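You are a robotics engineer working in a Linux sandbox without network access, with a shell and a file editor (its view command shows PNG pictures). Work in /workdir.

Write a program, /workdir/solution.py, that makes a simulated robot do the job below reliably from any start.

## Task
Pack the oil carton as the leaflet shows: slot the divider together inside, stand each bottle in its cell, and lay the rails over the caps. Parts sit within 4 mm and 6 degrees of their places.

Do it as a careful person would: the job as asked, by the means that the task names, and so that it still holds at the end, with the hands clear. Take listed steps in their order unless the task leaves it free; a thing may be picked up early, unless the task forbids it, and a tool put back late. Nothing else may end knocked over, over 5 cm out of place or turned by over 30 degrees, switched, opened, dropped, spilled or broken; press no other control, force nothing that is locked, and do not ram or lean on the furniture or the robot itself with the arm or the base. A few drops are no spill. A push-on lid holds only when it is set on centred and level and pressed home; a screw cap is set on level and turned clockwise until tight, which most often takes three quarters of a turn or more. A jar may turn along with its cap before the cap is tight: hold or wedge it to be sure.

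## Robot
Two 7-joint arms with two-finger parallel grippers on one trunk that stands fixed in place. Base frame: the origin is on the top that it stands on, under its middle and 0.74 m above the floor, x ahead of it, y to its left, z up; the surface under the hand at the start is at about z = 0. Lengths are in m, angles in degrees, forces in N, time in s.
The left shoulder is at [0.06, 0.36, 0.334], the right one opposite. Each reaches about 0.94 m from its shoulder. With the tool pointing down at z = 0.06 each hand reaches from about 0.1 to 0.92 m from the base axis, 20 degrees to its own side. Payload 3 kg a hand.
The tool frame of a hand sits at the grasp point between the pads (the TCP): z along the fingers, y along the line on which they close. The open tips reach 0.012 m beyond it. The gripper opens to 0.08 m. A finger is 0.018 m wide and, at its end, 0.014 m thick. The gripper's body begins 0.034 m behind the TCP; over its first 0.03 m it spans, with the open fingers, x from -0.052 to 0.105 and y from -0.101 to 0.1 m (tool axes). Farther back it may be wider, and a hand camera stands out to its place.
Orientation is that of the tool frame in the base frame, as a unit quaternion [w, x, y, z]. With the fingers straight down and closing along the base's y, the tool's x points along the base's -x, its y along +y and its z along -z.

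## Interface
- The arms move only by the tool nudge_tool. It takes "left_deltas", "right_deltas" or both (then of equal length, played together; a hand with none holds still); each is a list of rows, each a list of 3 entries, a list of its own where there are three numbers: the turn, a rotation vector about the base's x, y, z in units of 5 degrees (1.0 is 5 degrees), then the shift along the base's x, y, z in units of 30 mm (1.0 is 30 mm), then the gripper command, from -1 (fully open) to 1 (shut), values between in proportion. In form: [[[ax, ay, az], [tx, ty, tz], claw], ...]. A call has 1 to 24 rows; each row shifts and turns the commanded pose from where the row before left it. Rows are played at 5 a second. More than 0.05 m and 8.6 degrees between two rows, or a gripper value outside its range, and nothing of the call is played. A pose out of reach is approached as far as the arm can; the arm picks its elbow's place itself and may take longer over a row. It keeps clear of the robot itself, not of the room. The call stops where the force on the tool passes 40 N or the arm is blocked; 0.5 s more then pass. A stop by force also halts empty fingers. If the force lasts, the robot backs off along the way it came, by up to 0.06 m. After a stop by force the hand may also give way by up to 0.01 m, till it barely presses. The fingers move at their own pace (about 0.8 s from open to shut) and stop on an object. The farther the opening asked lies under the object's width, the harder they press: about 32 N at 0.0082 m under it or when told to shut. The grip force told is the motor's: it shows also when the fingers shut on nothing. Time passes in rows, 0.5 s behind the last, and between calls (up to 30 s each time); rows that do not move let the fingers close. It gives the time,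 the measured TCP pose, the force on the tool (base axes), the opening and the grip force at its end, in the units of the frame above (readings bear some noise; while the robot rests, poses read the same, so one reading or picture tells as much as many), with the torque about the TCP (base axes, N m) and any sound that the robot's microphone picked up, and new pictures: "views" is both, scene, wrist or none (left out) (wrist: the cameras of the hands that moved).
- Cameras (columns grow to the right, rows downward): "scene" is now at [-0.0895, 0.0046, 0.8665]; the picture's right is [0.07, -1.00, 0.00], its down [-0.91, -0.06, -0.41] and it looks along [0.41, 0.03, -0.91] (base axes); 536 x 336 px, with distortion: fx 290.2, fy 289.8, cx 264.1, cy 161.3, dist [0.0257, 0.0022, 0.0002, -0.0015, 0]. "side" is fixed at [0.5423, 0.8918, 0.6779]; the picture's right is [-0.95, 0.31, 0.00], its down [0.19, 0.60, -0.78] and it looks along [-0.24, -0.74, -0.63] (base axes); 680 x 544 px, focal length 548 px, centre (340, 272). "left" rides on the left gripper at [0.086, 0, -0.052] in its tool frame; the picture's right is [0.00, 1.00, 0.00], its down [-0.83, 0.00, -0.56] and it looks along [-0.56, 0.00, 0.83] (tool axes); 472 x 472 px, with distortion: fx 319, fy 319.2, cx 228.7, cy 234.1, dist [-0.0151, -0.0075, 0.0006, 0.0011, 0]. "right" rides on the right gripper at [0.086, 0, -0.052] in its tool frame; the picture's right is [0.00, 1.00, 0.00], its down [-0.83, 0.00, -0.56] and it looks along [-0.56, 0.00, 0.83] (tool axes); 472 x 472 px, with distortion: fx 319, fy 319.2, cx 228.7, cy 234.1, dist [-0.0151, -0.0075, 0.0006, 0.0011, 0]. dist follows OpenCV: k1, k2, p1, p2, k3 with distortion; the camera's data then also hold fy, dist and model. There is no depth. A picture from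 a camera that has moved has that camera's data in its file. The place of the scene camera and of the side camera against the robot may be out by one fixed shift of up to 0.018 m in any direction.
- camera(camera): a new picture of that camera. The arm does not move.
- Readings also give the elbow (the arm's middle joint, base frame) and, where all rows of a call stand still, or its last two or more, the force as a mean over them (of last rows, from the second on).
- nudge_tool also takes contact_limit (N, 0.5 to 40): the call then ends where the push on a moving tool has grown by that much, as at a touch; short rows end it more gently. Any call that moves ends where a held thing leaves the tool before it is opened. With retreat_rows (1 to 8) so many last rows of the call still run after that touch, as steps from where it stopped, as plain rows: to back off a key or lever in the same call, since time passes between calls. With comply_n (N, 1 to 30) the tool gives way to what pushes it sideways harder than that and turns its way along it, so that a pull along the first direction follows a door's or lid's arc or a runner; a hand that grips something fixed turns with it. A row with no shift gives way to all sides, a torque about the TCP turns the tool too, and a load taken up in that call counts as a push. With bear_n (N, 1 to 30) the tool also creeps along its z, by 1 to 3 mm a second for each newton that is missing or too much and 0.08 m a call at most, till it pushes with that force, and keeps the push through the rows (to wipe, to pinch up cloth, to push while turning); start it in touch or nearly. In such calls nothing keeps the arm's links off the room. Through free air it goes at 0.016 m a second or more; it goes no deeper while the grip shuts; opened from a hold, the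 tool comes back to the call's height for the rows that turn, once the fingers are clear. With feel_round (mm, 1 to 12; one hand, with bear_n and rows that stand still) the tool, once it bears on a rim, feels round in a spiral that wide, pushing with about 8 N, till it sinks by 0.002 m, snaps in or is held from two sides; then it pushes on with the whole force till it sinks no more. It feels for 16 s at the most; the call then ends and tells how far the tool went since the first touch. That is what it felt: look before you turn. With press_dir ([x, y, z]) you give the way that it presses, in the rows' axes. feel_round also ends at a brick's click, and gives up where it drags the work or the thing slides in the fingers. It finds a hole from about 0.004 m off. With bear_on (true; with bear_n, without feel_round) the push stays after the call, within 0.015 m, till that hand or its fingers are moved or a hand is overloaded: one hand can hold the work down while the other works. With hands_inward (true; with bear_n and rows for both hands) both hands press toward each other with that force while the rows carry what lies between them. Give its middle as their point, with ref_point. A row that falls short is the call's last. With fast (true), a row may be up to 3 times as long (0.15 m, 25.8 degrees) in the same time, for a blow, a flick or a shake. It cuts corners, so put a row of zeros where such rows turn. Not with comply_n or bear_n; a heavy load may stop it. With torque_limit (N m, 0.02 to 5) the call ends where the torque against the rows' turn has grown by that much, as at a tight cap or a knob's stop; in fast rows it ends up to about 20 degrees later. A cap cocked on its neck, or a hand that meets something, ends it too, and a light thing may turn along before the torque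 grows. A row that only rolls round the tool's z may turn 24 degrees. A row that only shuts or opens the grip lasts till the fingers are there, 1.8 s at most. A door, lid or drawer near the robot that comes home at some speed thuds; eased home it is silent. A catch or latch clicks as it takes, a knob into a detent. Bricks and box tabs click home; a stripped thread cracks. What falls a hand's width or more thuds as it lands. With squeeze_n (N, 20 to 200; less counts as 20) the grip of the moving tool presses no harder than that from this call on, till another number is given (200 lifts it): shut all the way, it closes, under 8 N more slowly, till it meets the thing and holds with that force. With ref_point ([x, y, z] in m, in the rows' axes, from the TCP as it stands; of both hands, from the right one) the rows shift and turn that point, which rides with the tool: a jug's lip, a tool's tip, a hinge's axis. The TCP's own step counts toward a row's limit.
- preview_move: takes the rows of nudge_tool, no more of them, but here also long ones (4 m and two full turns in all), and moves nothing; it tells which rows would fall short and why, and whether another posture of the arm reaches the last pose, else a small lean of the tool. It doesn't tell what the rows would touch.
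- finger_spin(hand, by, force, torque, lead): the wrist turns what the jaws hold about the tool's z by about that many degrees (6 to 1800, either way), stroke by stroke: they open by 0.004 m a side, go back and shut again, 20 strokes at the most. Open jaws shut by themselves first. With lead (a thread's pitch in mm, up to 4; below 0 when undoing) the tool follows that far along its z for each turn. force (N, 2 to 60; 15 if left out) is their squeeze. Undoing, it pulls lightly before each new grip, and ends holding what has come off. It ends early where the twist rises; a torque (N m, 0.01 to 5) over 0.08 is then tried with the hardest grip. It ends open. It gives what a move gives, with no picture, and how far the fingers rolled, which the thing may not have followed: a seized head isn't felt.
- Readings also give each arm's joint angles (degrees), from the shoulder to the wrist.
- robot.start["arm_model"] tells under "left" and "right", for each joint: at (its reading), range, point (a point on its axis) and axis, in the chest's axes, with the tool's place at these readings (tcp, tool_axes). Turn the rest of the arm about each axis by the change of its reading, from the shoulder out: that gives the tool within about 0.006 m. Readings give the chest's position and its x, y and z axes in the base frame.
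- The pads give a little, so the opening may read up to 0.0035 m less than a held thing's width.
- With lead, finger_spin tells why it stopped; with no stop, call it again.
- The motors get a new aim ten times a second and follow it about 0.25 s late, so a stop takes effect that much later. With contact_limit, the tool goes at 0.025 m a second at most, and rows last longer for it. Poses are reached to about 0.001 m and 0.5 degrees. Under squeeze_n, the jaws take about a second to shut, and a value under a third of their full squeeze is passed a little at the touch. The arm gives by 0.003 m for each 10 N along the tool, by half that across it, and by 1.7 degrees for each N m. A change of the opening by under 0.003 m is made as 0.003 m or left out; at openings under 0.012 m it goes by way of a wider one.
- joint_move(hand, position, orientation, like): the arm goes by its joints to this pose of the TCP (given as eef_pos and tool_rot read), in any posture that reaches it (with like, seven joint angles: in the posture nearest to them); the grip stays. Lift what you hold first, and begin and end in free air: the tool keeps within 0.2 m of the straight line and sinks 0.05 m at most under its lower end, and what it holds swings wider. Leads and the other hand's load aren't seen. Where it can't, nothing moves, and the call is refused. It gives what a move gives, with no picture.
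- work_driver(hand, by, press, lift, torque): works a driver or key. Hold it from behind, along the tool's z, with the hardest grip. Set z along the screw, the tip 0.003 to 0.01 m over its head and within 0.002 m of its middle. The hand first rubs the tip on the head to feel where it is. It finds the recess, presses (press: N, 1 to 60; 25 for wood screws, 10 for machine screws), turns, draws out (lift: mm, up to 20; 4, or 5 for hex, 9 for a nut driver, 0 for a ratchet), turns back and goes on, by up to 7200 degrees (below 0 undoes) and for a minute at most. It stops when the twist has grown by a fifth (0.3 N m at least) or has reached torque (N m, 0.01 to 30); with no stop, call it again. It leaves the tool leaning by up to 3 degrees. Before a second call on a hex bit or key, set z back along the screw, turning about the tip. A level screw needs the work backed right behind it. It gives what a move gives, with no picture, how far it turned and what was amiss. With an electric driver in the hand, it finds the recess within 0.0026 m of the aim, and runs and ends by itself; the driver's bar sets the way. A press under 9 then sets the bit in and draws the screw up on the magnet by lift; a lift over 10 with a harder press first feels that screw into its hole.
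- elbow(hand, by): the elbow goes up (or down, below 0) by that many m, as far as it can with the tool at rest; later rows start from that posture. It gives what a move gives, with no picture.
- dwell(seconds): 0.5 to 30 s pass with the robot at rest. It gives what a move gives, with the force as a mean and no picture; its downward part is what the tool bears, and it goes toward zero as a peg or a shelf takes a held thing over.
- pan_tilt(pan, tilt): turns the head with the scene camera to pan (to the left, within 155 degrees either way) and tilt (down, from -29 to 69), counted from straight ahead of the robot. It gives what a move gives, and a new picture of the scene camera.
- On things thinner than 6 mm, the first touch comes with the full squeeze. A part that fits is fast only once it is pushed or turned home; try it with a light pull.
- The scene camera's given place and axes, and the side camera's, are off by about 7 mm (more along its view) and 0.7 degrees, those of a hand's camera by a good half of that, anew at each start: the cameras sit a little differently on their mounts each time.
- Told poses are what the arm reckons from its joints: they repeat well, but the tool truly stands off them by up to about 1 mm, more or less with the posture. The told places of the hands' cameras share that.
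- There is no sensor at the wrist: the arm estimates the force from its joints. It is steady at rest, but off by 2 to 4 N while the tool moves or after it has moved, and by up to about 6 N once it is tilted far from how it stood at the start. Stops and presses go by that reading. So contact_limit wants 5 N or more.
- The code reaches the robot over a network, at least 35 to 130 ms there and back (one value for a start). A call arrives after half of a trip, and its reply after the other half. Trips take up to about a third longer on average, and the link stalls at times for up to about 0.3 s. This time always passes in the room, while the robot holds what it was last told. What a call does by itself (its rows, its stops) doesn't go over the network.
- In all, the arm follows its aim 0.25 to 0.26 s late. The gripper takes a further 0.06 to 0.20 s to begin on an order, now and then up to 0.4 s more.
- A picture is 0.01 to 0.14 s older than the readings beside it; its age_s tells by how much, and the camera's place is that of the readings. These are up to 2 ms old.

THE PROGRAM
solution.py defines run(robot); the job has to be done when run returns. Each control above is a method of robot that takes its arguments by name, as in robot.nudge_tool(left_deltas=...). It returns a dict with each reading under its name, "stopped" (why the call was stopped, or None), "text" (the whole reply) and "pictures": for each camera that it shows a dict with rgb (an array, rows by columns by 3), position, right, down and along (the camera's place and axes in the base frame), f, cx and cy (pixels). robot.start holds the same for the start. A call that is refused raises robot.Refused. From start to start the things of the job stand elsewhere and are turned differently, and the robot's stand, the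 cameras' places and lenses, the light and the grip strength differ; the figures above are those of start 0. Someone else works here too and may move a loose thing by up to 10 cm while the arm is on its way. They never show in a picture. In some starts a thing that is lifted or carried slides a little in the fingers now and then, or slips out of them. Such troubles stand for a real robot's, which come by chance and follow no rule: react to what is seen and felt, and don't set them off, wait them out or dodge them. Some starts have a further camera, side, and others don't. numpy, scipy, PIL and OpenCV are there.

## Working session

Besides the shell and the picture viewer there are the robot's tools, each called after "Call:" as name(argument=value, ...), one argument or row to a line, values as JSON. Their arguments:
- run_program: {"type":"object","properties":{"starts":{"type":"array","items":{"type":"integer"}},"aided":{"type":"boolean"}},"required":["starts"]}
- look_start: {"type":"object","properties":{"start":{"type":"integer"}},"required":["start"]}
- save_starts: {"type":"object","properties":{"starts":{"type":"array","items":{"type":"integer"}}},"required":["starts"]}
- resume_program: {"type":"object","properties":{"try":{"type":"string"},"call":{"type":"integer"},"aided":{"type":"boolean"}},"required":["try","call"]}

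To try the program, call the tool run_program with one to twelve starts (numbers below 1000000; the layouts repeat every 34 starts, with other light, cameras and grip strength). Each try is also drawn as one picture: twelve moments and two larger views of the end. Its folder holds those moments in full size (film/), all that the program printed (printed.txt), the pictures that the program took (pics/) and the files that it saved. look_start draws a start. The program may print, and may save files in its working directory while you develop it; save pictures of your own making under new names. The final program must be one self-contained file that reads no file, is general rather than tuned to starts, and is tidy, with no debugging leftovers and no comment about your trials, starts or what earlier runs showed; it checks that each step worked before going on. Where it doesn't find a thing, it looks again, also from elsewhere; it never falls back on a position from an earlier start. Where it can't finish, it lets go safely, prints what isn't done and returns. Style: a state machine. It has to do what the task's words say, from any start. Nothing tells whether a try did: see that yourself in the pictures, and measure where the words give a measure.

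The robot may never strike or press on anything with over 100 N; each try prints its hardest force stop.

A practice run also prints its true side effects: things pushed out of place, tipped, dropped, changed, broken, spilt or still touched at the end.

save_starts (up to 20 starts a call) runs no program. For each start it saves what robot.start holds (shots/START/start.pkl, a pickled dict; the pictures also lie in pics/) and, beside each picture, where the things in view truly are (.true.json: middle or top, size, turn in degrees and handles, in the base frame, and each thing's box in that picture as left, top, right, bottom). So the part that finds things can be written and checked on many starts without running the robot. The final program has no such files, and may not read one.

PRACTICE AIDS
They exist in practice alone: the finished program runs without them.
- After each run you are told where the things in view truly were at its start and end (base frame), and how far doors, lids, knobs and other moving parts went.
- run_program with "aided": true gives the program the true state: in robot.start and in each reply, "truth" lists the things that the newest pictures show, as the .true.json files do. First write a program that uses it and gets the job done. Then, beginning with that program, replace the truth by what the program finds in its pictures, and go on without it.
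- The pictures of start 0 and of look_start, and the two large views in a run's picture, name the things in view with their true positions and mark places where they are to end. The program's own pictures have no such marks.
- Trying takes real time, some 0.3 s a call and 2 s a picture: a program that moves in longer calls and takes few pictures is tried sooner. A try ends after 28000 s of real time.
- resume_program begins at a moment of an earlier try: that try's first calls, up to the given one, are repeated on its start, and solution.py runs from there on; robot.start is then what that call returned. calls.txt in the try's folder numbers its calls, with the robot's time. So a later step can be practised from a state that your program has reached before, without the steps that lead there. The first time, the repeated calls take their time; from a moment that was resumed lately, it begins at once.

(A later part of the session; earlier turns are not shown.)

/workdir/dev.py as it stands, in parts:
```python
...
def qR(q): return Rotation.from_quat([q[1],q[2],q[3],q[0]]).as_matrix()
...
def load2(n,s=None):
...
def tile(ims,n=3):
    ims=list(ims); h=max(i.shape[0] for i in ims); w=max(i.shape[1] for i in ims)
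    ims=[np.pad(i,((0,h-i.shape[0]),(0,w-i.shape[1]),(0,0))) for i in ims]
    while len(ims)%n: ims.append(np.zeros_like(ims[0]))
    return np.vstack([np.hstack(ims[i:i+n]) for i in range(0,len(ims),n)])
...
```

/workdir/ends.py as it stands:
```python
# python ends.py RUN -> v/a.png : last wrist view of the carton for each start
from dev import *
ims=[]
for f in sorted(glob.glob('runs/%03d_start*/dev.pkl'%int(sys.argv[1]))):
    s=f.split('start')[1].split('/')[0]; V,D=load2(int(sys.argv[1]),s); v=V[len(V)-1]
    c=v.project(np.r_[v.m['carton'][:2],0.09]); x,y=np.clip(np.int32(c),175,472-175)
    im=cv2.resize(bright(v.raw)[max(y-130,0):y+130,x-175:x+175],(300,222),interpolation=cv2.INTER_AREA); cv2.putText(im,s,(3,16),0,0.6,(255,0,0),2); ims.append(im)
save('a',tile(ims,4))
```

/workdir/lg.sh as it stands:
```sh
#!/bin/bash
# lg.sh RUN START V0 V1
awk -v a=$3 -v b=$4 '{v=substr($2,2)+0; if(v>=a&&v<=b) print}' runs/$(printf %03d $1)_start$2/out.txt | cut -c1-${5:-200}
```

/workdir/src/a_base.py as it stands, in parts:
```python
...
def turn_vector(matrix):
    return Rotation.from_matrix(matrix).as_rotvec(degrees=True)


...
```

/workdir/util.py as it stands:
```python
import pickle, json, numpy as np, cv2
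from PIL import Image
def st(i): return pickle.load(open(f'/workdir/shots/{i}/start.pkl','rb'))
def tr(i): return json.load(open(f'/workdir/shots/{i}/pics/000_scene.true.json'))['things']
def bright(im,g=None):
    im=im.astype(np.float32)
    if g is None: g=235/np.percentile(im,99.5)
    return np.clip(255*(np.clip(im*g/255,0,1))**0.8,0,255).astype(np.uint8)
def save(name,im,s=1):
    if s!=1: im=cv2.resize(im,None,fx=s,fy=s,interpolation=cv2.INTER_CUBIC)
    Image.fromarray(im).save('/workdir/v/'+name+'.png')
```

Call:
run_program(
  starts=[284,285,286,287,288,289,290,291,292,293,294,295],
)

```text
start 284: the program ran to its end; ended at 640 s after 499 calls; force stops 0; side effects: none; picture: runs/034_start284/film.png
truly, at the start (base frame, m): oil carton middle [0.264, 0.17, 0.038], turned -90.0 degrees; short strip middle [0.318, 0.329, 0.039], turned 161.0 degrees; short strip middle [0.329, 0.363, 0.039], turned 161.0 degrees; short strip middle [0.341, 0.396, 0.039], turned 161.0 degrees; long strip middle [0.352, 0.429, 0.039], turned 161.0 degrees; long strip middle [0.364, 0.462, 0.039], turned 161.0 degrees; blue oil bottle middle [0.285, 0.017, 0.048], turned -145.0 degrees; green oil bottle middle [0.124, 0.133, 0.048], turned -94.0 degrees; green oil bottle middle [0.399, 0.081, 0.048], turned 60.0 degrees; blue oil bottle middle [0.428, 0.23, 0.048], turned -149.0 degrees; orange oil bottle middle [0.074, -0.082, 0.048], turned -110.0 degrees; orange oil bottle middle [0.285, -0.064, 0.048], turned -163.0 degrees; orange oil bottle middle [0.178, -0.031, 0.048], turned 71.0 degrees; orange oil bottle middle [0.529, -0.123, 0.048], turned -31.0 degrees; blue oil bottle middle [0.512, -0.205, 0.048], turned 138.0 degrees; green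 oil bottle middle [0.243, -0.133, 0.048], turned 112.0 degrees
truly, at the end (base frame, m): oil carton middle [0.261, 0.171, 0.038], turned -90.0 degrees; short strip middle [0.261, 0.17, 0.037], turned 179.0 degrees; short strip middle [0.262, 0.219, 0.037], turned 179.0 degrees; short strip middle [0.26, 0.122, 0.037], turned -180.0 degrees; long strip middle [0.237, 0.171, 0.037], turned 90.0 degrees; long strip middle [0.286, 0.17, 0.037], turned 90.0 degrees; blue oil bottle middle [0.213, 0.245, 0.054], turned -131.0 degrees; green oil bottle middle [0.213, 0.195, 0.054], turned -80.0 degrees; green oil bottle middle [0.309, 0.146, 0.054], turned 89.0 degrees; blue oil bottle middle [0.309, 0.097, 0.054], turned -89.0 degrees; orange oil bottle middle [0.262, 0.244, 0.054], turned -110.0 degrees; orange oil bottle middle [0.262, 0.147, 0.054], turned -163.0 degrees; orange oil bottle middle [0.263, 0.194, 0.054], turned 41.0 degrees; orange oil bottle middle [0.262, 0.097, 0.054], turned 29.0 degrees; blue oil bottle middle [0.212, 0.097, 0.054], turned 139.0 degrees; green oil bottle middle [0.309, 0.194, 0.054], turned 157.0 degrees
The carton is packed.

start 285: the program ran to its end; ended at 684 s after 533 calls; force stops 0; side effects: none; picture: runs/034_start285/film.png
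truly, at the start (base frame, m): oil carton middle [0.271, 0.173, 0.038], turned -93.0 degrees; short strip middle [0.263, 0.318, 0.039], turned 178.0 degrees; short strip middle [0.264, 0.353, 0.039], turned 178.0 degrees; short strip middle [0.265, 0.388, 0.039], turned 178.0 degrees; long strip middle [0.266, 0.423, 0.039], turned 178.0 degrees; long strip middle [0.267, 0.458, 0.039], turned 178.0 degrees; blue oil bottle middle [0.307, -0.16, 0.048], turned 120.0 degrees; green oil bottle middle [0.223, 0.013, 0.048], turned 66.0 degrees; green oil bottle middle [0.088, 0.111, 0.048], turned -72.0 degrees; blue oil bottle middle [0.147, 0.236, 0.048], turned -3.0 degrees; orange oil bottle middle [0.399, -0.029, 0.048], turned 16.0 degrees; orange oil bottle middle [0.309, -0.063, 0.048], turned 13.0 degrees; orange oil bottle middle [0.078, -0.084, 0.048], turned -106.0 degrees; orange oil bottle middle [0.496, -0.12, 0.048], turned -107.0 degrees; blue oil bottle middle [0.122, 0.008, 0.048], turned -1.0 degrees; green oil bottle middle [0.322, 0.006, 0.048], turned -144.0 degrees
truly, at the end (base frame, m): oil carton middle [0.268, 0.174, 0.038], turned -92.0 degrees; short strip middle [0.271, 0.223, 0.037], turned 178.0 degrees; short strip middle [0.269, 0.174, 0.037], turned 178.0 degrees; short strip middle [0.267, 0.125, 0.037], turned 178.0 degrees; long strip middle [0.244, 0.175, 0.037], turned 88.0 degrees; long strip middle [0.293, 0.173, 0.037], turned 88.0 degrees; blue oil bottle middle [0.216, 0.103, 0.054], turned 133.0 degrees; green oil bottle middle [0.319, 0.197, 0.054], turned 64.0 degrees; green oil bottle middle [0.22, 0.199, 0.054], turned -74.0 degrees; blue oil bottle middle [0.315, 0.099, 0.054], turned 100.0 degrees; orange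 oil bottle middle [0.268, 0.149, 0.054], turned 14.0 degrees; orange oil bottle middle [0.269, 0.199, 0.054], turned 10.0 degrees; orange oil bottle middle [0.272, 0.247, 0.054], turned -78.0 degrees; orange oil bottle middle [0.265, 0.1, 0.054], turned -35.0 degrees; blue oil bottle middle [0.223, 0.249, 0.054], turned -3.0 degrees; green oil bottle middle [0.317, 0.148, 0.054], turned -102.0 degrees
The carton is packed.

start 286: the program ran to its end; ended at 607 s after 473 calls; force stops 0; side effects: none; picture: runs/034_start286/film.png
truly, at the start (base frame, m): oil carton middle [0.264, 0.17, 0.038], turned -90.0 degrees; short strip middle [0.369, 0.325, 0.039], turned -171.0 degrees; short strip middle [0.363, 0.36, 0.039], turned -171.0 degrees; short strip middle [0.358, 0.395, 0.039], turned -171.0 degrees; long strip middle [0.352, 0.429, 0.039], turned -171.0 degrees; long strip middle [0.346, 0.464, 0.039], turned -171.0 degrees; blue oil bottle middle [0.384, 0.223, 0.048], turned 19.0 degrees; green oil bottle middle [0.094, -0.017, 0.048], turned -28.0 degrees; green oil bottle middle [0.092, 0.066, 0.048], turned 93.0 degrees; blue oil bottle middle [0.217, 0.012, 0.048], turned 51.0 degrees; orange oil bottle middle [0.283, 0.018, 0.048], turned 91.0 degrees; orange oil bottle middle [0.052, -0.147, 0.048], turned 7.0 degrees; orange oil bottle middle [0.355, 0.009, 0.048], turned 74.0 degrees; orange oil bottle middle [0.421, -0.132, 0.048], turned -52.0 degrees; blue oil bottle middle [0.201, -0.104, 0.048], turned 125.0 degrees; green oil bottle middle [0.275, -0.087, 0.048], turned -19.0 degrees
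truly, at the end (base frame, m): oil carton middle [0.262, 0.171, 0.038], turned -90.0 degrees; short strip middle [0.262, 0.22, 0.037], turned 180.0 degrees; short strip middle [0.262, 0.172, 0.037], turned -180.0 degrees; short strip middle [0.262, 0.122, 0.037], turned -180.0 degrees; long strip middle [0.237, 0.172, 0.037], turned 90.0 degrees; long strip middle [0.286, 0.171, 0.037], turned 90.0 degrees; blue oil bottle middle [0.31, 0.098, 0.054], turned 64.0 degrees; green oil bottle middle [0.212, 0.196, 0.054], turned -43.0 degrees; green oil bottle middle [0.312, 0.196, 0.054], turned 63.0 degrees; blue oil bottle middle [0.31, 0.244, 0.054], turned -39.0 degrees; orange oil bottle middle [0.262, 0.196, 0.054], turned 60.0 degrees; orange oil bottle middle [0.262, 0.244, 0.054], turned -38.0 degrees; orange oil bottle middle [0.263, 0.146, 0.054], turned 59.0 degrees; orange oil bottle middle [0.262, 0.098, 0.054], turned 23.0 degrees; blue oil bottle middle [0.213, 0.245, 0.054], turned 155.0 degrees; green oil bottle middle [0.212, 0.147, 0.054], turned -34.0 degrees
The carton is packed.

start 287: the program ran to its end; ended at 715 s after 525 calls; force stops 0; side effects: none; picture: runs/034_start287/film.png
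truly, at the start (base frame, m): oil carton middle [0.252, 0.119, 0.038], turned -87.0 degrees; short strip middle [0.328, 0.263, 0.039], turned -180.0 degrees; short strip middle [0.328, 0.298, 0.039], turned -180.0 degrees; short strip middle [0.328, 0.333, 0.039], turned -180.0 degrees; long strip middle [0.328, 0.368, 0.039], turned -180.0 degrees; long strip middle [0.328, 0.403, 0.039], turned -180.0 degrees; blue oil bottle middle [0.172, -0.076, 0.048], turned 68.0 degrees; green oil bottle middle [0.33, -0.052, 0.048], turned 173.0 degrees; green oil bottle middle [0.436, -0.019, 0.048], turned 2.0 degrees; blue oil bottle middle [0.407, 0.109, 0.048], turned -117.0 degrees; orange oil bottle middle [0.092, -0.23, 0.048], turned -66.0 degrees; orange oil bottle middle [0.081, 0.047, 0.048], turned -86.0 degrees; orange oil bottle middle [0.11, 0.158, 0.048], turned 147.0 degrees; orange oil bottle middle [0.248, -0.232, 0.048], turned 33.0 degrees; blue oil bottle middle [0.394, -0.194, 0.048], turned 167.0 degrees; green oil bottle middle [0.147, -0.148, 0.048], turned -94.0 degrees
truly, at the end (base frame, m): oil carton middle [0.248, 0.119, 0.038], turned -87.0 degrees; short strip middle [0.248, 0.119, 0.037], turned -177.0 degrees; short strip middle [0.252, 0.07, 0.037], turned -177.0 degrees; short strip middle [0.246, 0.168, 0.037], turned -177.0 degrees; long strip middle [0.224, 0.117, 0.037], turned 93.0 degrees; long strip middle [0.273, 0.12, 0.037], turned 93.0 degrees; blue oil bottle middle [0.195, 0.19, 0.054], turned 12.0 degrees; green oil bottle middle [0.296, 0.147, 0.054], turned 171.0 degrees; green oil bottle middle [0.299, 0.097, 0.054], turned 5.0 degrees; blue oil bottle middle [0.301, 0.048, 0.054], turned 141.0 degrees; orange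 oil bottle middle [0.244, 0.192, 0.054], turned 103.0 degrees; orange oil bottle middle [0.247, 0.144, 0.054], turned -38.0 degrees; orange oil bottle middle [0.25, 0.095, 0.054], turned -150.0 degrees; orange oil bottle middle [0.252, 0.046, 0.054], turned 66.0 degrees; blue oil bottle middle [0.295, 0.196, 0.054], turned 5.0 degrees; green oil bottle middle [0.198, 0.141, 0.054], turned -136.0 degrees
The carton is packed.

start 288: the program ran to its end; ended at 599 s after 465 calls; force stops 0; side effects: none; picture: runs/034_start288/film.png
truly, at the start (base frame, m): oil carton middle [0.296, 0.044, 0.038], turned -87.0 degrees; short strip middle [0.349, 0.225, 0.039], turned -176.0 degrees; short strip middle [0.347, 0.26, 0.039], turned -176.0 degrees; short strip middle [0.344, 0.295, 0.039], turned -176.0 degrees; long strip middle [0.342, 0.33, 0.039], turned -176.0 degrees; long strip middle [0.34, 0.364, 0.039], turned -176.0 degrees; blue oil bottle middle [0.444, -0.054, 0.048], turned -76.0 degrees; green oil bottle middle [0.338, -0.114, 0.048], turned 129.0 degrees; green oil bottle middle [0.192, -0.158, 0.048], turned 44.0 degrees; blue oil bottle middle [0.528, -0.216, 0.048], turned -101.0 degrees; orange oil bottle middle [0.124, -0.038, 0.048], turned 26.0 degrees; orange oil bottle middle [0.377, -0.225, 0.048], turned -10.0 degrees; orange oil bottle middle [0.608, -0.266, 0.048], turned 41.0 degrees; orange oil bottle middle [0.534, -0.12, 0.048], turned -173.0 degrees; blue oil bottle middle [0.126, -0.252, 0.048], turned -107.0 degrees; green oil bottle middle [0.457, -0.162, 0.048], turned 24.0 degrees
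truly, at the end (base frame, m): oil carton middle [0.296, 0.045, 0.038], turned -87.0 degrees; short strip middle [0.296, 0.045, 0.037], turned -177.0 degrees; short strip middle [0.298, -0.004, 0.037], turned 3.0 degrees; short strip middle [0.294, 0.094, 0.037], turned -177.0 degrees; long strip middle [0.321, 0.046, 0.037], turned 93.0 degrees; long strip middle [0.272, 0.044, 0.037], turned 93.0 degrees; blue oil bottle middle [0.341, 0.12, 0.054], turned 92.0 degrees; green oil bottle middle [0.249, 0.019, 0.054], turned 133.0 degrees; green oil bottle middle [0.246, 0.067, 0.054], turned 121.0 degrees; blue oil bottle middle [0.25, -0.031, 0.054], turned -98.0 degrees; orange oil bottle middle [0.291, 0.119, 0.054], turned 15.0 degrees; orange oil bottle middle [0.297, 0.021, 0.054], turned 8.0 degrees; orange oil bottle middle [0.3, -0.028, 0.054], turned 89.0 degrees; orange oil bottle middle [0.296, 0.069, 0.054], turned -139.0 degrees; blue oil bottle middle [0.244, 0.116, 0.054], turned 90.0 degrees; green oil bottle middle [0.347, 0.024, 0.054], turned 42.0 degrees
The carton is packed.

start 289: the program ran to its end; ended at 535 s after 446 calls; force stops 0; side effects: none; picture: runs/034_start289/film.png
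truly, at the start (base frame, m): oil carton middle [0.29, 0.013, 0.038], turned -84.0 degrees; short strip middle [0.354, 0.183, 0.039], turned 170.0 degrees; short strip middle [0.36, 0.218, 0.039], turned 170.0 degrees; short strip middle [0.365, 0.252, 0.039], turned 170.0 degrees; long strip middle [0.371, 0.287, 0.039], turned 170.0 degrees; long strip middle [0.377, 0.321, 0.039], turned 170.0 degrees; blue oil bottle middle [0.259, -0.16, 0.048], turned 57.0 degrees; green oil bottle middle [0.165, -0.07, 0.048], turned 11.0 degrees; green oil bottle middle [0.489, -0.192, 0.048], turned 120.0 degrees; blue oil bottle middle [0.156, 0.071, 0.048], turned -150.0 degrees; orange oil bottle middle [0.304, -0.237, 0.048], turned -45.0 degrees; orange oil bottle middle [0.376, -0.247, 0.048], turned 55.0 degrees; orange oil bottle middle [0.499, -0.314, 0.048], turned 135.0 degrees; orange oil bottle middle [0.241, -0.427, 0.048], turned 155.0 degrees; blue oil bottle middle [0.449, 0.044, 0.048], turned -88.0 degrees; green oil bottle middle [0.177, -0.193, 0.048], turned -89.0 degrees
truly, at the end (base frame, m): oil carton middle [0.29, 0.014, 0.038], turned -84.0 degrees; short strip middle [0.286, 0.062, 0.037], turned -174.0 degrees; short strip middle [0.29, 0.014, 0.037], turned -174.0 degrees; short strip middle [0.295, -0.035, 0.037], turned -174.0 degrees; long strip middle [0.314, 0.016, 0.037], turned 95.0 degrees; long strip middle [0.266, 0.011, 0.037], turned 95.0 degrees; blue oil bottle middle [0.332, 0.092, 0.054], turned 153.0 degrees; green oil bottle middle [0.336, 0.043, 0.054], turned 32.0 degrees; green oil bottle middle [0.341, -0.004, 0.054], turned 156.0 degrees; blue oil bottle middle [0.235, 0.083, 0.054], turned 141.0 degrees; orange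 oil bottle middle [0.287, 0.039, 0.054], turned -70.0 degrees; orange oil bottle middle [0.293, -0.011, 0.054], turned 75.0 degrees; orange oil bottle middle [0.298, -0.06, 0.054], turned -159.0 degrees; orange oil bottle middle [0.283, 0.086, 0.054], turned 41.0 degrees; blue oil bottle middle [0.347, -0.054, 0.054], turned 113.0 degrees; green oil bottle middle [0.24, 0.033, 0.054], turned -83.0 degrees
The carton is packed.

start 290: the program ran to its end; ended at 753 s after 554 calls; force stops 0; side effects: none; picture: runs/034_start290/film.png
truly, at the start (base frame, m): oil carton middle [0.314, 0.07, 0.038], turned -90.0 degrees; short strip middle [0.338, 0.229, 0.039], turned 167.0 degrees; short strip middle [0.345, 0.263, 0.039], turned 167.0 degrees; short strip middle [0.353, 0.297, 0.039], turned 167.0 degrees; long strip middle [0.361, 0.331, 0.039], turned 167.0 degrees; long strip middle [0.369, 0.365, 0.039], turned 167.0 degrees; blue oil bottle middle [0.085, 0.107, 0.048], turned -93.0 degrees; green oil bottle middle [0.25, -0.225, 0.048], turned -51.0 degrees; green oil bottle middle [0.304, -0.153, 0.048], turned -150.0 degrees; blue oil bottle middle [0.448, -0.022, 0.048], turned -126.0 degrees; orange oil bottle middle [0.456, -0.101, 0.048], turned -106.0 degrees; orange oil bottle middle [0.373, -0.252, 0.048], turned 30.0 degrees; orange oil bottle middle [0.331, -0.08, 0.048], turned -56.0 degrees; orange oil bottle middle [0.561, -0.257, 0.048], turned -114.0 degrees; blue oil bottle middle [0.439, 0.101, 0.048], turned -133.0 degrees; green oil bottle middle [0.481, -0.277, 0.048], turned -135.0 degrees
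truly, at the end (base frame, m): oil carton middle [0.312, 0.071, 0.038], turned -90.0 degrees; short strip middle [0.312, 0.071, 0.037], turned 180.0 degrees; short strip middle [0.312, 0.021, 0.037], turned 180.0 degrees; short strip middle [0.312, 0.119, 0.037], turned 180.0 degrees; long strip middle [0.288, 0.07, 0.037], turned 90.0 degrees; long strip middle [0.337, 0.07, 0.037], turned 90.0 degrees; blue oil bottle middle [0.264, 0.144, 0.054], turned -49.0 degrees; green oil bottle middle [0.263, 0.095, 0.054], turned -64.0 degrees; green oil bottle middle [0.362, 0.094, 0.054], turned -180.0 degrees; blue oil bottle middle [0.361, 0.144, 0.054], turned 53.0 degrees; orange oil bottle middle [0.314, 0.046, 0.054], turned -107.0 degrees; orange oil bottle middle [0.312, 0.096, 0.054], turned 44.0 degrees; orange oil bottle middle [0.312, 0.144, 0.054], turned -41.0 degrees; orange oil bottle middle [0.312, -0.003, 0.054], turned -83.0 degrees; blue oil bottle middle [0.362, -0.003, 0.054], turned -73.0 degrees; green oil bottle middle [0.361, 0.046, 0.054], turned -120.0 degrees
The carton is packed.

start 291: the program ran to its end; ended at 778 s after 548 calls; force stops 3, the hardest at 40 N; side effects: none; picture: runs/034_start291/film.png
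truly, at the start (base frame, m): oil carton middle [0.314, 0.02, 0.038], turned -90.0 degrees; short strip middle [0.275, 0.17, 0.039], turned 172.0 degrees; short strip middle [0.28, 0.204, 0.039], turned 172.0 degrees; short strip middle [0.285, 0.239, 0.039], turned 172.0 degrees; long strip middle [0.289, 0.274, 0.039], turned 172.0 degrees; long strip middle [0.294, 0.308, 0.039], turned 172.0 degrees; blue oil bottle middle [0.478, -0.042, 0.048], turned 72.0 degrees; green oil bottle middle [0.433, 0.074, 0.048], turned -83.0 degrees; green oil bottle middle [0.201, -0.037, 0.048], turned -3.0 degrees; blue oil bottle middle [0.256, -0.175, 0.048], turned -140.0 degrees; orange oil bottle middle [0.131, -0.073, 0.048], turned 69.0 degrees; orange oil bottle middle [0.183, -0.243, 0.048], turned 44.0 degrees; orange oil bottle middle [0.297, -0.277, 0.048], turned -6.0 degrees; orange oil bottle middle [0.641, -0.212, 0.048], turned -56.0 degrees; blue oil bottle middle [0.335, -0.127, 0.048], turned -167.0 degrees; green oil bottle middle [0.463, -0.218, 0.048], turned -159.0 degrees
truly, at the end (base frame, m): oil carton middle [0.312, 0.017, 0.038], turned -90.0 degrees; short strip middle [0.311, 0.017, 0.037], turned 180.0 degrees; short strip middle [0.311, -0.032, 0.037], turned -180.0 degrees; short strip middle [0.313, 0.066, 0.037], turned 180.0 degrees; long strip middle [0.336, 0.017, 0.037], turned -90.0 degrees; long strip middle [0.287, 0.017, 0.037], turned -90.0 degrees; blue oil bottle middle [0.262, -0.056, 0.054], turned 57.0 degrees; green oil bottle middle [0.361, -0.008, 0.054], turned -83.0 degrees; green oil bottle middle [0.262, 0.04, 0.054], turned -18.0 degrees; blue oil bottle middle [0.263, 0.09, 0.054], turned -155.0 degrees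; orange oil bottle middle [0.311, -0.007, 0.054], turned 69.0 degrees; orange oil bottle middle [0.312, 0.042, 0.054], turned 14.0 degrees; orange oil bottle middle [0.311, -0.058, 0.054], turned -127.0 degrees; orange oil bottle middle [0.312, 0.088, 0.054], turned -11.0 degrees; blue oil bottle middle [0.362, 0.09, 0.054], turned -32.0 degrees; green oil bottle middle [0.36, 0.041, 0.054], turned -144.0 degrees
The carton is packed.

start 292: the program ran to its end; ended at 658 s after 480 calls; force stops 0; side effects: none; picture: runs/034_start292/film.png
truly, at the start (base frame, m): oil carton middle [0.264, 0.155, 0.038], turned -95.0 degrees; short strip middle [0.265, 0.325, 0.039], turned 178.0 degrees; short strip middle [0.266, 0.36, 0.039], turned 178.0 degrees; short strip middle [0.267, 0.395, 0.039], turned 178.0 degrees; long strip middle [0.269, 0.43, 0.039], turned 178.0 degrees; long strip middle [0.27, 0.465, 0.039], turned 178.0 degrees; blue oil bottle middle [0.23, -0.007, 0.048], turned 165.0 degrees; green oil bottle middle [0.13, -0.043, 0.048], turned -149.0 degrees; green oil bottle middle [0.367, -0.269, 0.048], turned 132.0 degrees; blue oil bottle middle [0.122, -0.128, 0.048], turned 4.0 degrees; orange oil bottle middle [0.378, -0.073, 0.048], turned -78.0 degrees; orange oil bottle middle [0.335, -0.141, 0.048], turned -166.0 degrees; orange oil bottle middle [0.399, 0.066, 0.048], turned -97.0 degrees; orange oil bottle middle [0.044, -0.134, 0.048], turned 22.0 degrees; blue oil bottle middle [0.302, -0.075, 0.048], turned 88.0 degrees; green oil bottle middle [0.137, 0.198, 0.048], turned 18.0 degrees
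truly, at the end (base frame, m): oil carton middle [0.263, 0.158, 0.038], turned -95.0 degrees; short strip middle [0.264, 0.158, 0.037], turned 176.0 degrees; short strip middle [0.259, 0.109, 0.037], turned 176.0 degrees; short strip middle [0.267, 0.206, 0.037], turned 176.0 degrees; long strip middle [0.239, 0.16, 0.037], turned 85.0 degrees; long strip middle [0.288, 0.156, 0.037], turned 85.0 degrees; blue oil bottle middle [0.318, 0.226, 0.054], turned -34.0 degrees; green oil bottle middle [0.314, 0.179, 0.054], turned -109.0 degrees; green oil bottle middle [0.212, 0.138, 0.054], turned 143.0 degrees; blue oil bottle middle [0.22, 0.234, 0.054], turned -16.0 degrees; orange oil bottle middle [0.261, 0.133, 0.054], turned -68.0 degrees; orange oil bottle middle [0.265, 0.183, 0.054], turned -171.0 degrees; orange oil bottle middle [0.257, 0.084, 0.054], turned -131.0 degrees; orange oil bottle middle [0.269, 0.231, 0.054], turned -12.0 degrees; blue oil bottle middle [0.209, 0.088, 0.054], turned 98.0 degrees; green oil bottle middle [0.216, 0.186, 0.054], turned 88.0 degrees
The carton is packed.

start 293: the program ran to its end; ended at 746 s after 550 calls; force stops 0; side effects: none; picture: runs/034_start293/film.png
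truly, at the start (base frame, m): oil carton middle [0.301, 0.013, 0.038], turned -87.0 degrees; short strip middle [0.377, 0.175, 0.039], turned -169.0 degrees; short strip middle [0.37, 0.209, 0.039], turned -169.0 degrees; short strip middle [0.363, 0.243, 0.039], turned -169.0 degrees; long strip middle [0.357, 0.278, 0.039], turned -169.0 degrees; long strip middle [0.35, 0.312, 0.039], turned -169.0 degrees; blue oil bottle middle [0.129, -0.015, 0.048], turned -160.0 degrees; green oil bottle middle [0.165, -0.091, 0.048], turned 44.0 degrees; green oil bottle middle [0.215, -0.174, 0.048], turned -1.0 degrees; blue oil bottle middle [0.417, -0.416, 0.048], turned -87.0 degrees; orange oil bottle middle [0.299, -0.29, 0.048], turned -139.0 degrees; orange oil bottle middle [0.43, -0.264, 0.048], turned 135.0 degrees; orange oil bottle middle [0.538, -0.311, 0.048], turned -53.0 degrees; orange oil bottle middle [0.373, -0.182, 0.048], turned -34.0 degrees; blue oil bottle middle [0.127, -0.256, 0.048], turned -165.0 degrees; green oil bottle middle [0.472, -0.09, 0.048], turned -107.0 degrees
truly, at the end (base frame, m): oil carton middle [0.299, 0.014, 0.038], turned -87.0 degrees; short strip middle [0.302, -0.035, 0.037], turned -177.0 degrees; short strip middle [0.297, 0.064, 0.037], turned -177.0 degrees; short strip middle [0.299, 0.014, 0.037], turned -177.0 degrees; long strip middle [0.324, 0.016, 0.037], turned 93.0 degrees; long strip middle [0.275, 0.013, 0.037], turned 93.0 degrees; blue oil bottle middle [0.345, 0.089, 0.054], turned 113.0 degrees; green oil bottle middle [0.346, 0.04, 0.054], turned 62.0 degrees; green oil bottle middle [0.249, 0.036, 0.054], turned 1.0 degrees; blue oil bottle middle [0.253, -0.062, 0.054], turned -39.0 degrees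; orange oil bottle middle [0.295, 0.087, 0.054], turned 164.0 degrees; orange oil bottle middle [0.298, 0.038, 0.054], turned 150.0 degrees; orange oil bottle middle [0.303, -0.06, 0.054], turned 10.0 degrees; orange oil bottle middle [0.301, -0.01, 0.054], turned -31.0 degrees; blue oil bottle middle [0.246, 0.086, 0.054], turned 93.0 degrees; green oil bottle middle [0.349, -0.008, 0.054], turned -73.0 degrees
The carton is packed.

start 294: the program ran to its end; ended at 546 s after 455 calls; force stops 0; side effects: none; picture: runs/034_start294/film.png
truly, at the start (base frame, m): oil carton middle [0.325, 0.014, 0.038], turned -84.0 degrees; short strip middle [0.332, 0.174, 0.039], turned -170.0 degrees; short strip middle [0.327, 0.208, 0.039], turned -170.0 degrees; short strip middle [0.321, 0.243, 0.039], turned -170.0 degrees; long strip middle [0.315, 0.277, 0.039], turned -170.0 degrees; long strip middle [0.309, 0.312, 0.039], turned -170.0 degrees; blue oil bottle middle [0.151, 0.004, 0.048], turned 10.0 degrees; green oil bottle middle [0.531, -0.346, 0.048], turned -29.0 degrees; green oil bottle middle [0.46, 0.07, 0.048], turned -100.0 degrees; blue oil bottle middle [0.209, -0.161, 0.048], turned -127.0 degrees; orange oil bottle middle [0.376, -0.481, 0.048], turned 148.0 degrees; orange oil bottle middle [0.359, -0.141, 0.048], turned -96.0 degrees; orange oil bottle middle [0.268, -0.263, 0.048], turned -138.0 degrees; orange oil bottle middle [0.615, -0.135, 0.048], turned 27.0 degrees; blue oil bottle middle [0.475, -0.132, 0.048], turned 172.0 degrees; green oil bottle middle [0.16, -0.076, 0.048], turned -126.0 degrees
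truly, at the end (base frame, m): oil carton middle [0.324, 0.014, 0.038], turned -84.0 degrees; short strip middle [0.324, 0.014, 0.037], turned -173.0 degrees; short strip middle [0.33, -0.034, 0.037], turned -174.0 degrees; short strip middle [0.319, 0.063, 0.037], turned -174.0 degrees; long strip middle [0.349, 0.017, 0.037], turned 96.0 degrees; long strip middle [0.3, 0.011, 0.037], turned 96.0 degrees; blue oil bottle middle [0.268, 0.082, 0.054], turned 32.0 degrees; green oil bottle middle [0.278, -0.015, 0.054], turned 7.0 degrees; green oil bottle middle [0.375, -0.005, 0.054], turned -94.0 degrees; blue oil bottle middle [0.364, 0.092, 0.054], turned -120.0 degrees; orange oil bottle middle [0.327, -0.01, 0.054], turned -145.0 degrees; orange oil bottle middle [0.332, -0.058, 0.054], turned -45.0 degrees; orange oil bottle middle [0.32, 0.039, 0.054], turned -56.0 degrees; orange oil bottle middle [0.316, 0.087, 0.054], turned -131.0 degrees; blue oil bottle middle [0.282, -0.064, 0.054], turned 179.0 degrees; green oil bottle middle [0.272, 0.033, 0.054], turned -120.0 degrees
The carton is packed.

start 295: the program ran to its end; ended at 644 s after 476 calls; force stops 0; side effects: none; picture: runs/034_start295/film.png
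truly, at the start (base frame, m): oil carton middle [0.304, 0.022, 0.038], turned -87.0 degrees; short strip middle [0.341, 0.184, 0.039], turned 169.0 degrees; short strip middle [0.348, 0.218, 0.039], turned 169.0 degrees; short strip middle [0.355, 0.252, 0.039], turned 169.0 degrees; long strip middle [0.361, 0.287, 0.039], turned 169.0 degrees; long strip middle [0.368, 0.321, 0.039], turned 169.0 degrees; blue oil bottle middle [0.452, 0.107, 0.048], turned 14.0 degrees; green oil bottle middle [0.18, 0.084, 0.048], turned 92.0 degrees; green oil bottle middle [0.073, -0.169, 0.048], turned -77.0 degrees; blue oil bottle middle [0.137, -0.074, 0.048], turned 82.0 degrees; orange oil bottle middle [0.207, -0.276, 0.048], turned 17.0 degrees; orange oil bottle middle [0.34, -0.16, 0.048], turned 134.0 degrees; orange oil bottle middle [0.433, -0.126, 0.048], turned 61.0 degrees; orange oil bottle middle [0.308, -0.272, 0.048], turned -78.0 degrees; blue oil bottle middle [0.404, -0.278, 0.048], turned 102.0 degrees; green oil bottle middle [0.65, -0.246, 0.048], turned 31.0 degrees
truly, at the end (base frame, m): oil carton middle [0.302, 0.023, 0.038], turned -87.0 degrees; short strip middle [0.299, 0.072, 0.037], turned -177.0 degrees; short strip middle [0.302, 0.023, 0.037], turned -177.0 degrees; short strip middle [0.304, -0.025, 0.037], turned -177.0 degrees; long strip middle [0.326, 0.025, 0.037], turned 93.0 degrees; long strip middle [0.277, 0.022, 0.037], turned 93.0 degrees; blue oil bottle middle [0.355, -0.047, 0.054], turned -162.0 degrees; green oil bottle middle [0.253, -0.004, 0.054], turned 96.0 degrees; green oil bottle middle [0.349, 0.05, 0.054], turned -119.0 degrees; blue oil bottle middle [0.248, 0.094, 0.054], turned 84.0 degrees; orange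 oil bottle middle [0.298, 0.096, 0.054], turned 21.0 degrees; orange oil bottle middle [0.303, -0.001, 0.054], turned 137.0 degrees; orange oil bottle middle [0.305, -0.051, 0.054], turned 109.0 degrees; orange oil bottle middle [0.301, 0.048, 0.054], turned -105.0 degrees; blue oil bottle middle [0.257, -0.054, 0.054], turned 136.0 degrees; green oil bottle middle [0.252, 0.045, 0.054], turned 125.0 degrees
The carton is packed.
```

```bash
cd /workdir && export OMP_NUM_THREADS=1 && python ev.py 34 | sed -E 's/nudge_tool \{.stopped.: .stopped in row [0-9]+ \((left|right) hand\): the held thing left[^)]*\)/slip)/g' | grep . | cut -c1-900 && python ends.py 34
```

```text
284 v9:survey:bbbbgggglloooorrrsss v38:held:short[0.94, -1.31, 0.36, 0.8] v55:REFUSED joint_move it found no way there; nothing moved v89:held:orange[0.93, -0.14, 1.37, -0.89] v121:aside:rail v131:held:rail[0.76, -0.14, -1.41, 0.17]
285 v9:survey:bbbbgggglloooorrrsss v68:stop(green slip) v68:LOST green [ 388.6 -197.6 187.2] 0.0 v70:SURVEY v95:held:orange[0.48, 0.0, 0.0, 0.0] v116:stop(rail joint_move {'stopped': 'stopped (left hand): the held thing left the tool; the commanded pose is now the ) v116:LOST rail [397.6 431.9 176.7] 0.0265 v118:SURVEY v138:aside:rail
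286 v9:survey:bbbbgggglloooorrrsss v53:REFUSED joint_move it found no way there; nothing moved v56:aside:blue
287 v9:survey:bbbbgggglloooorrrsss v76:stop(green slip) v76:LOST green [329.5 -52.2 161.3] 0.0 v78:SURVEY v104:aside:orange v143:held:rail[1.0, 3.33, -2.05, -12.58] v144:held:rail[1.0, 3.14, -1.59, -13.09] v145:held:rail[1.0, 3.4, -1.19, -12.95]
288 v9:survey:bbbbgggglloooorrrsss v25:stop(short touch) v54:aside:blue v87:held:orange[0.52, 0.0, 0.0, 0.0] v89:held:orange[0.8, -0.3, 1.45, -0.55]
289 v9:survey:bbbbgggglloooorrrsss v85:held:orange[0.5, 0.0, 0.0, 0.0] v122:held:rail[1.0, 0.02, 1.37, -0.17]
290 v9:survey:bbbbgggglloooorrrsss v47:stop(blue slip) v47:LOST blue [ 445.5 -175.5 161.1] 0.0 v49:SURVEY v90:stop(green slip) v90:LOST green [ 250. -224.8 161.1] 0.0 v92:SURVEY v124:held:orange[0.83, -0.44, 1.81, -1.0] v128:sight:rail[-2.88, -80.13, -4.44] v128:SURVEY v152:held:rail[0.96, 0.62, -4.66, -12.91] v152:PUT_BACK v153:held:rail[1.0, 1.34, -4.99, -11.84]
291 v9:survey:bbbbgggglloooorrrsss v86:stop(orange nudge_tool {'stopped': 'stopped in row 4 (right hand): the force on the tool passed its limit at 40 N (th) v86:SURVEY v104:stop(orange nudge_tool {'stopped': 'stopped in row 1 (right hand): the force on the tool passed its limit at 40 N (th) v104:stop(orange touch) v104:SURVEY v111:stop(orange nudge_tool {'stopped': 'stopped in row 4 (right hand): the force on the tool passed its limit at 40 N (th) v111:SURVEY v124:stop(orange touch) v124:SURVEY v138:sight:rail[0.9, 61.36, 0.96]
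292 v9:survey:bbbbgggglloooorrrsss v85:held:orange[0.67, 0.0, 0.0, 0.0] v116:aside:rail
293 v9:survey:bbbbgggglloooorrrsss v54:aside:blue v87:held:orange[0.5, 0.0, 0.0, 0.0] v96:stop(orange slip) v96:LOST orange [ 429.8 -263.4 161.3] 0.0 v98:SURVEY v127:held:rail[0.81, -0.39, -2.94, 2.52] v128:held:rail[1.0, -0.37, -2.62, 2.35] v132:stop(rail slip) v132:LOST rail [ 330.4 -362.2 118. ] 0.0264 v134:SURVEY v142:sight:rail[-2.72, 73.28, -8.47] v142:SURVEY
294 v9:survey:bbbbgggglloooorrrsss
295 v9:survey:bbbbgggglloooorrrsss v78:aside:green
```

View /workdir/v/a.png

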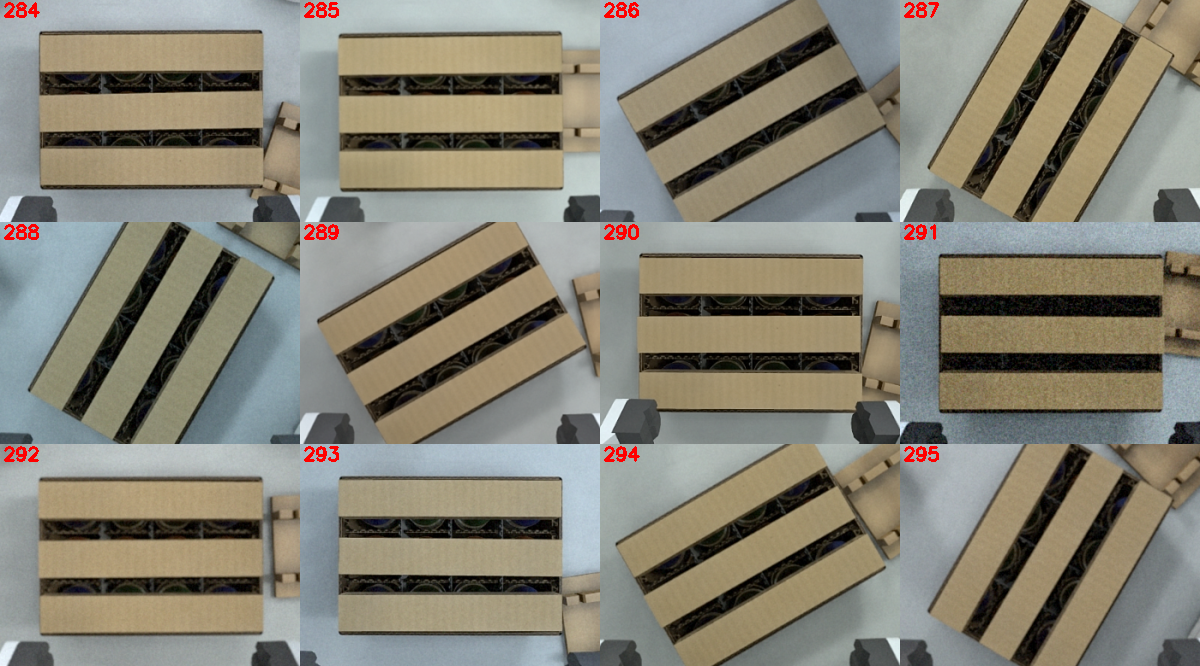

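```bash
cd /workdir && ./lg.sh 34 291 84 127 260 | grep -v "shifts\|carton True\|-- LOCATE\|find_carton\|-- CHOOSE\|held 1.0\|-- INSERT\|at seat"; ./lg.sh 34 291 0 9 200 | grep "leaflet\|survey"
```

```text
#305 v85 sight green 1.0 [-0.78 -1.35  0.  ] [0. 0. 0.]
#305 v85 plan orange right 2.3 PROPER hold 1 [ 640.91 -211.72] [ 12.  17.   3. 115.  -1.  47.   0.] slot
#308 v86 sight orange 1.0 [ 0.1  -0.39  0.  ] [0. 0. 0.]
#309 v86 NOTE nudge_tool {'stopped': 'stopped in row 4 (right hand): the force on the tool passed its limit at 40 N (the readings are from after the stop); the commanded pose is now the measured one', 'stopped in row 4 (right hand)': 'the force on the too
#310 v86 -- SURVEY
#323 v92 survey [311.53  16.99  89.69] [285.3  238.54  -8.1 ] [0.53 0.17 0.25] 0.75 goooorrr
#323 v92 plan orange left 3.6 PROPER hold 1 [ 295.8 -276.3] [ 59.  31.  12.  95.  -8.  55. -61.] slot
#323 v92 route left 2 [-16.9 -15.2  -5.  114.2 -14.2 112.5 -23.3] [ 59.31  30.58  12.16  95.16  -7.51  55.05 -60.87]
#327 v93 sight orange 0.98 [ 0.41 -0.68  0.  ] [0. 0. 0.]
#329 v94 sight orange 0.92 [-0.74 -0.78  0.  ] [0. 0. 0.]
#332 v94 grip [-0.77 -0.02  0.5 ] 0.0216
#343 v97 sight orange 0.83 [-1.37  1.42  0.  ] [0. 0. 0.]
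#343 v97 plan orange right 3.9 PROPER hold 2 [130.32 -72.4 ] [ 58. -23.  14. 160.  16.  62.  16.] slot
#343 v97 route left 2 [  42.4    0.6   16.4  138.9    0.3   40.2 -197. ] [-39.52 -39.   -10.66 141.16  -6.85  77.44 -26.35]
#345 v97 route right 2 [-38.2 -39.1 -11.8 141.1  -7.5  77.6 -25.9] [ 58.47 -22.74  13.77 159.91  15.63  61.57  15.56]
#349 v98 sight orange 0.98 [ 0.61 -0.68  0.  ] [0. 0. 0.]
#351 v99 sight orange 0.96 [0.34 0.19 0.  ] [0. 0. 0.]
#354 v99 grip [0.61 0.33 0.12] 0.0218
#365 v102 sight orange 1.0 [-0.16  0.96  0.  ] [0. 0. 0.]
#365 v102 plan orange right 4.1 PROPER hold 1 [ 640.93 -211.47] [ 12.  17.   3. 115.  -1.  47.   0.] slot
#368 v103 sight orange 1.0 [ 0.04 -0.71  0.  ] [0. 0. 0.]
#370 v104 sight orange 1.0 [0.55 0.21 0.  ] [0. 0. 0.]
#371 v104 NOTE nudge_tool {'stopped': 'stopped in row 1 (right hand): the force on the tool passed its limit at 40 N (the readings are from after the stop); the commanded pose is now the measured one', 'stopped in row 1 (right hand)': 'the force on the too
#372 v104 NOTE nudge_tool {'stopped': "stopped in row 2 (right hand): the force on the tool changed by as much as was asked; the commanded pose now lies on the row's line, as far along as the tool got", 'stopped in row 2 (right hand)': "the force on the to
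#372 v104 grip [  0.63   0.44 -29.6 ] 0.042
#375 v104 -- SURVEY
#388 v110 survey [311.44  16.9   89.76] [285.3  238.54  -8.1 ] [0.53 0.17 0.25] 0.75 goorrr
#388 v110 plan orange right 6.3 PROPER hold 1 [ 640.59 -211.73] [ 12.  17.   3. 115.  -1.  47.  30.] slot
#392 v111 sight orange 1.0 [ 0.03 -0.2   0.  ] [0. 0. 0.]
#393 v111 NOTE nudge_tool {'stopped': 'stopped in row 4 (right hand): the force on the tool passed its limit at 40 N (the readings are from after the stop); the commanded pose is now the measured one', 'stopped in row 4 (right hand)': 'the force on the too
#394 v111 -- SURVEY
#407 v117 survey [311.55  16.68  89.73] [285.3  238.54  -8.1 ] [0.53 0.17 0.25] 0.75 goorrr
#407 v117 plan orange left 9.6 PROPER hold 9 [ 182.46 -242.9 ] [ 54.  18.  22. 121.  28.  33. -83.] slot
#407 v117 route left 2 [-24.8 -11.3  -7.5 109.6  -2.5 115.7  -1.9] [ 54.4   17.57  21.91 120.79  28.28  33.3  -82.86]
#411 v118 sight orange 0.98 [-0.22 -0.48  0.  ] [0. 0. 0.]
#413 v119 sight orange 0.76 [ 0.03 -0.14  0.  ] [0. 0. 0.]
#416 v119 grip [ 0.33  0.01 -0.37] 0.0218
#427 v122 sight orange 0.92 [ 0.35 -0.67  0.  ] [0. 0. 0.]
#427 v122 plan orange right 10.1 PROPER hold 0 [ 640.51 -211.71] [ 13.  22.   2. 106.  -4.  62. -13.] slot
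#431 v123 sight orange 1.0 [ 0.75 -0.41  0.  ] [0. 0. 0.]
#433 v124 sight orange 1.0 [0.13 0.1  0.  ] [0. 0. 0.]
#435 v124 NOTE nudge_tool {'stopped': "stopped in row 3 (right hand): the force on the tool changed by as much as was asked; the commanded pose now lies on the row's line, as far along as the tool got", 'stopped in row 3 (right hand)': "the force on the to
#435 v124 grip [  2.8   -0.59 -17.38] 0.042
#438 v124 -- SURVEY
#438 v124 route right 2 [ 12.   22.    3.2 106.1  -4.3  61.7 -12.6] [-18.24 -15.43  -4.63 116.27 -14.45 110.54 -23.62]
#16 v5 leaflet [534.82 172.05   0.25] 0.99
#27 v9 survey [313.98  19.75  90.04] [285.3  238.54  -8.1 ] [0.53 0.17 0.25] 0.75 bbbbgggglloooorrrsss
```

```bash
cd /workdir && export OMP_NUM_THREADS=1 && cat > t42.py <<'EOF'
from dev import *
V,D=load2(34,291)
for n,name,k,r in D['log']:
    if n in (306,309,310,369,371,372,393,432,435) and 'right_eef_pos' in r:
        print(n,name,np.array(r['right_eef_pos'])*1000,np.round(turn_vector(qR(r['right_tool_rot'])@np.diag([-1,1,-1.])),0),r['right_ft_force'],r['right_ft_torque'],r['right_opening'],r['right_elbow'])
        if r.get('stopped'): print('   ',r['stopped'][:300])
for n,name,k,r in D['log']:
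    if n==309: print([ (a,b) for a,b in r.items() if isinstance(b,str)])
ims=[bright(V[i].raw) for i in (0,1,86,104,124)]
from PIL import Image
ims.append(np.array(Image.open(glob.glob('runs/034_start291/pics/000_scene.png')[0]).convert('RGB'))[:, 32:504])
save('a',tile(ims,3))
EOF
python t42.py; ./lg.sh 34 291 124 134 200 | grep "plan\|grip"; ls runs/034_start291/film
```

```text
306 joint_move [ 640.3 -210.7  205.2] [-0.  0. 15.] [-1.2, -0.3, 0.3] [0.17, -0.29, 0.19] 0.0801 [0.228, -0.3192, 0.6109]
309 nudge_tool [ 641.2 -211.6  144.3] [ 0.  0. 15.] [-0.6, 0.5, -0.2] [-0.25, -0.17, 0.26] 0.042 [0.2561, -0.3139, 0.5909]
    stopped in row 4 (right hand): the force on the tool passed its limit at 40 N (the readings are from after the stop); the commanded pose is now the measured one
310 nudge_tool [ 640.4 -211.1  205.3] [-0. -0. 15.] [-0.7, 1.0, -0.1] [-0.19, -0.2, 0.1] 0.0801 [0.228, -0.32, 0.6111]
369 nudge_tool [ 641.  -212.   122.7] [-0. -0. 15.] [-1.8, 0.7, 0.6] [-0.15, -0.22, 0.1] 0.042 [0.265, -0.3109, 0.5832]
371 nudge_tool [ 640.7 -212.2  117.4] [-0. -0. 15.] [-0.1, 1.2, 1.4] [-0.21, -0.01, 0.23] 0.042 [0.2678, -0.3111, 0.581]
    stopped in row 1 (right hand): the force on the tool passed its limit at 40 N (the readings are from after the stop); the commanded pose is now the measured one
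372 nudge_tool [ 640.8 -211.7  116.6] [ 0. -0. 15.] [-2.4, 0.7, 0.7] [-0.02, -0.39, 0.15] 0.042 [0.2678, -0.3111, 0.581]
    stopped in row 2 (right hand): the force on the tool changed by as much as was asked; the commanded pose now lies on the row's line, as far along as the tool got
393 nudge_tool [ 641.8 -210.7  161.9] [  1.  -0. -14.] [-2.2, -0.4, 0.2] [0.05, -0.25, 0.02] 0.042 [0.2482, -0.3179, 0.5979]
    stopped in row 4 (right hand): the force on the tool passed its limit at 40 N (the readings are from after the stop); the commanded pose is now the measured one
432 nudge_tool [ 640.5 -212.2  122.4] [-3. 10. 30.] [-1.1, -0.4, 0.5] [0.04, -0.16, 0.16] 0.042 [0.2809, -0.307, 0.5691]
435 nudge_tool [ 641.9 -212.4  104.6] [-3. 10. 29.] [0.2, 0.6, 0.2] [-0.05, -0.01, 0.21] 0.042 [0.2889, -0.306, 0.56]
    stopped in row 3 (right hand): the force on the tool changed by as much as was asked; the commanded pose now lies on the row's line, as far along as the tool got
[('stopped', 'stopped in row 4 (right hand): the force on the tool passed its limit at 40 N (the readings are from after the stop); the commanded pose is now the measured one'), ('stops so far', '1, the hardest at 40 N'), ('stopped in row 4 (right hand)', 'the force on the tool passed its limit at 40 N (the readings are from after the stop); the commanded pose is now the measured one')]
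#435 v124 grip [  2.8   -0.59 -17.38] 0.042
#452 v130 plan orange right 12.5 PROPER hold 1 [ 640.69 -211.44] [ 11.  17.   3. 115.  -1.  47. -30.] slot
#461 v132 grip [-0.39 -0.43 -0.7 ] 0.0213
00_0s.png
01_38s.png
02_66s.png
03_104s.png
04_134s.png
05_190s.png
06_237s.png
07_331s.png
08_409s.png
09_569s.png
10_691s.png
11_778s.png
```

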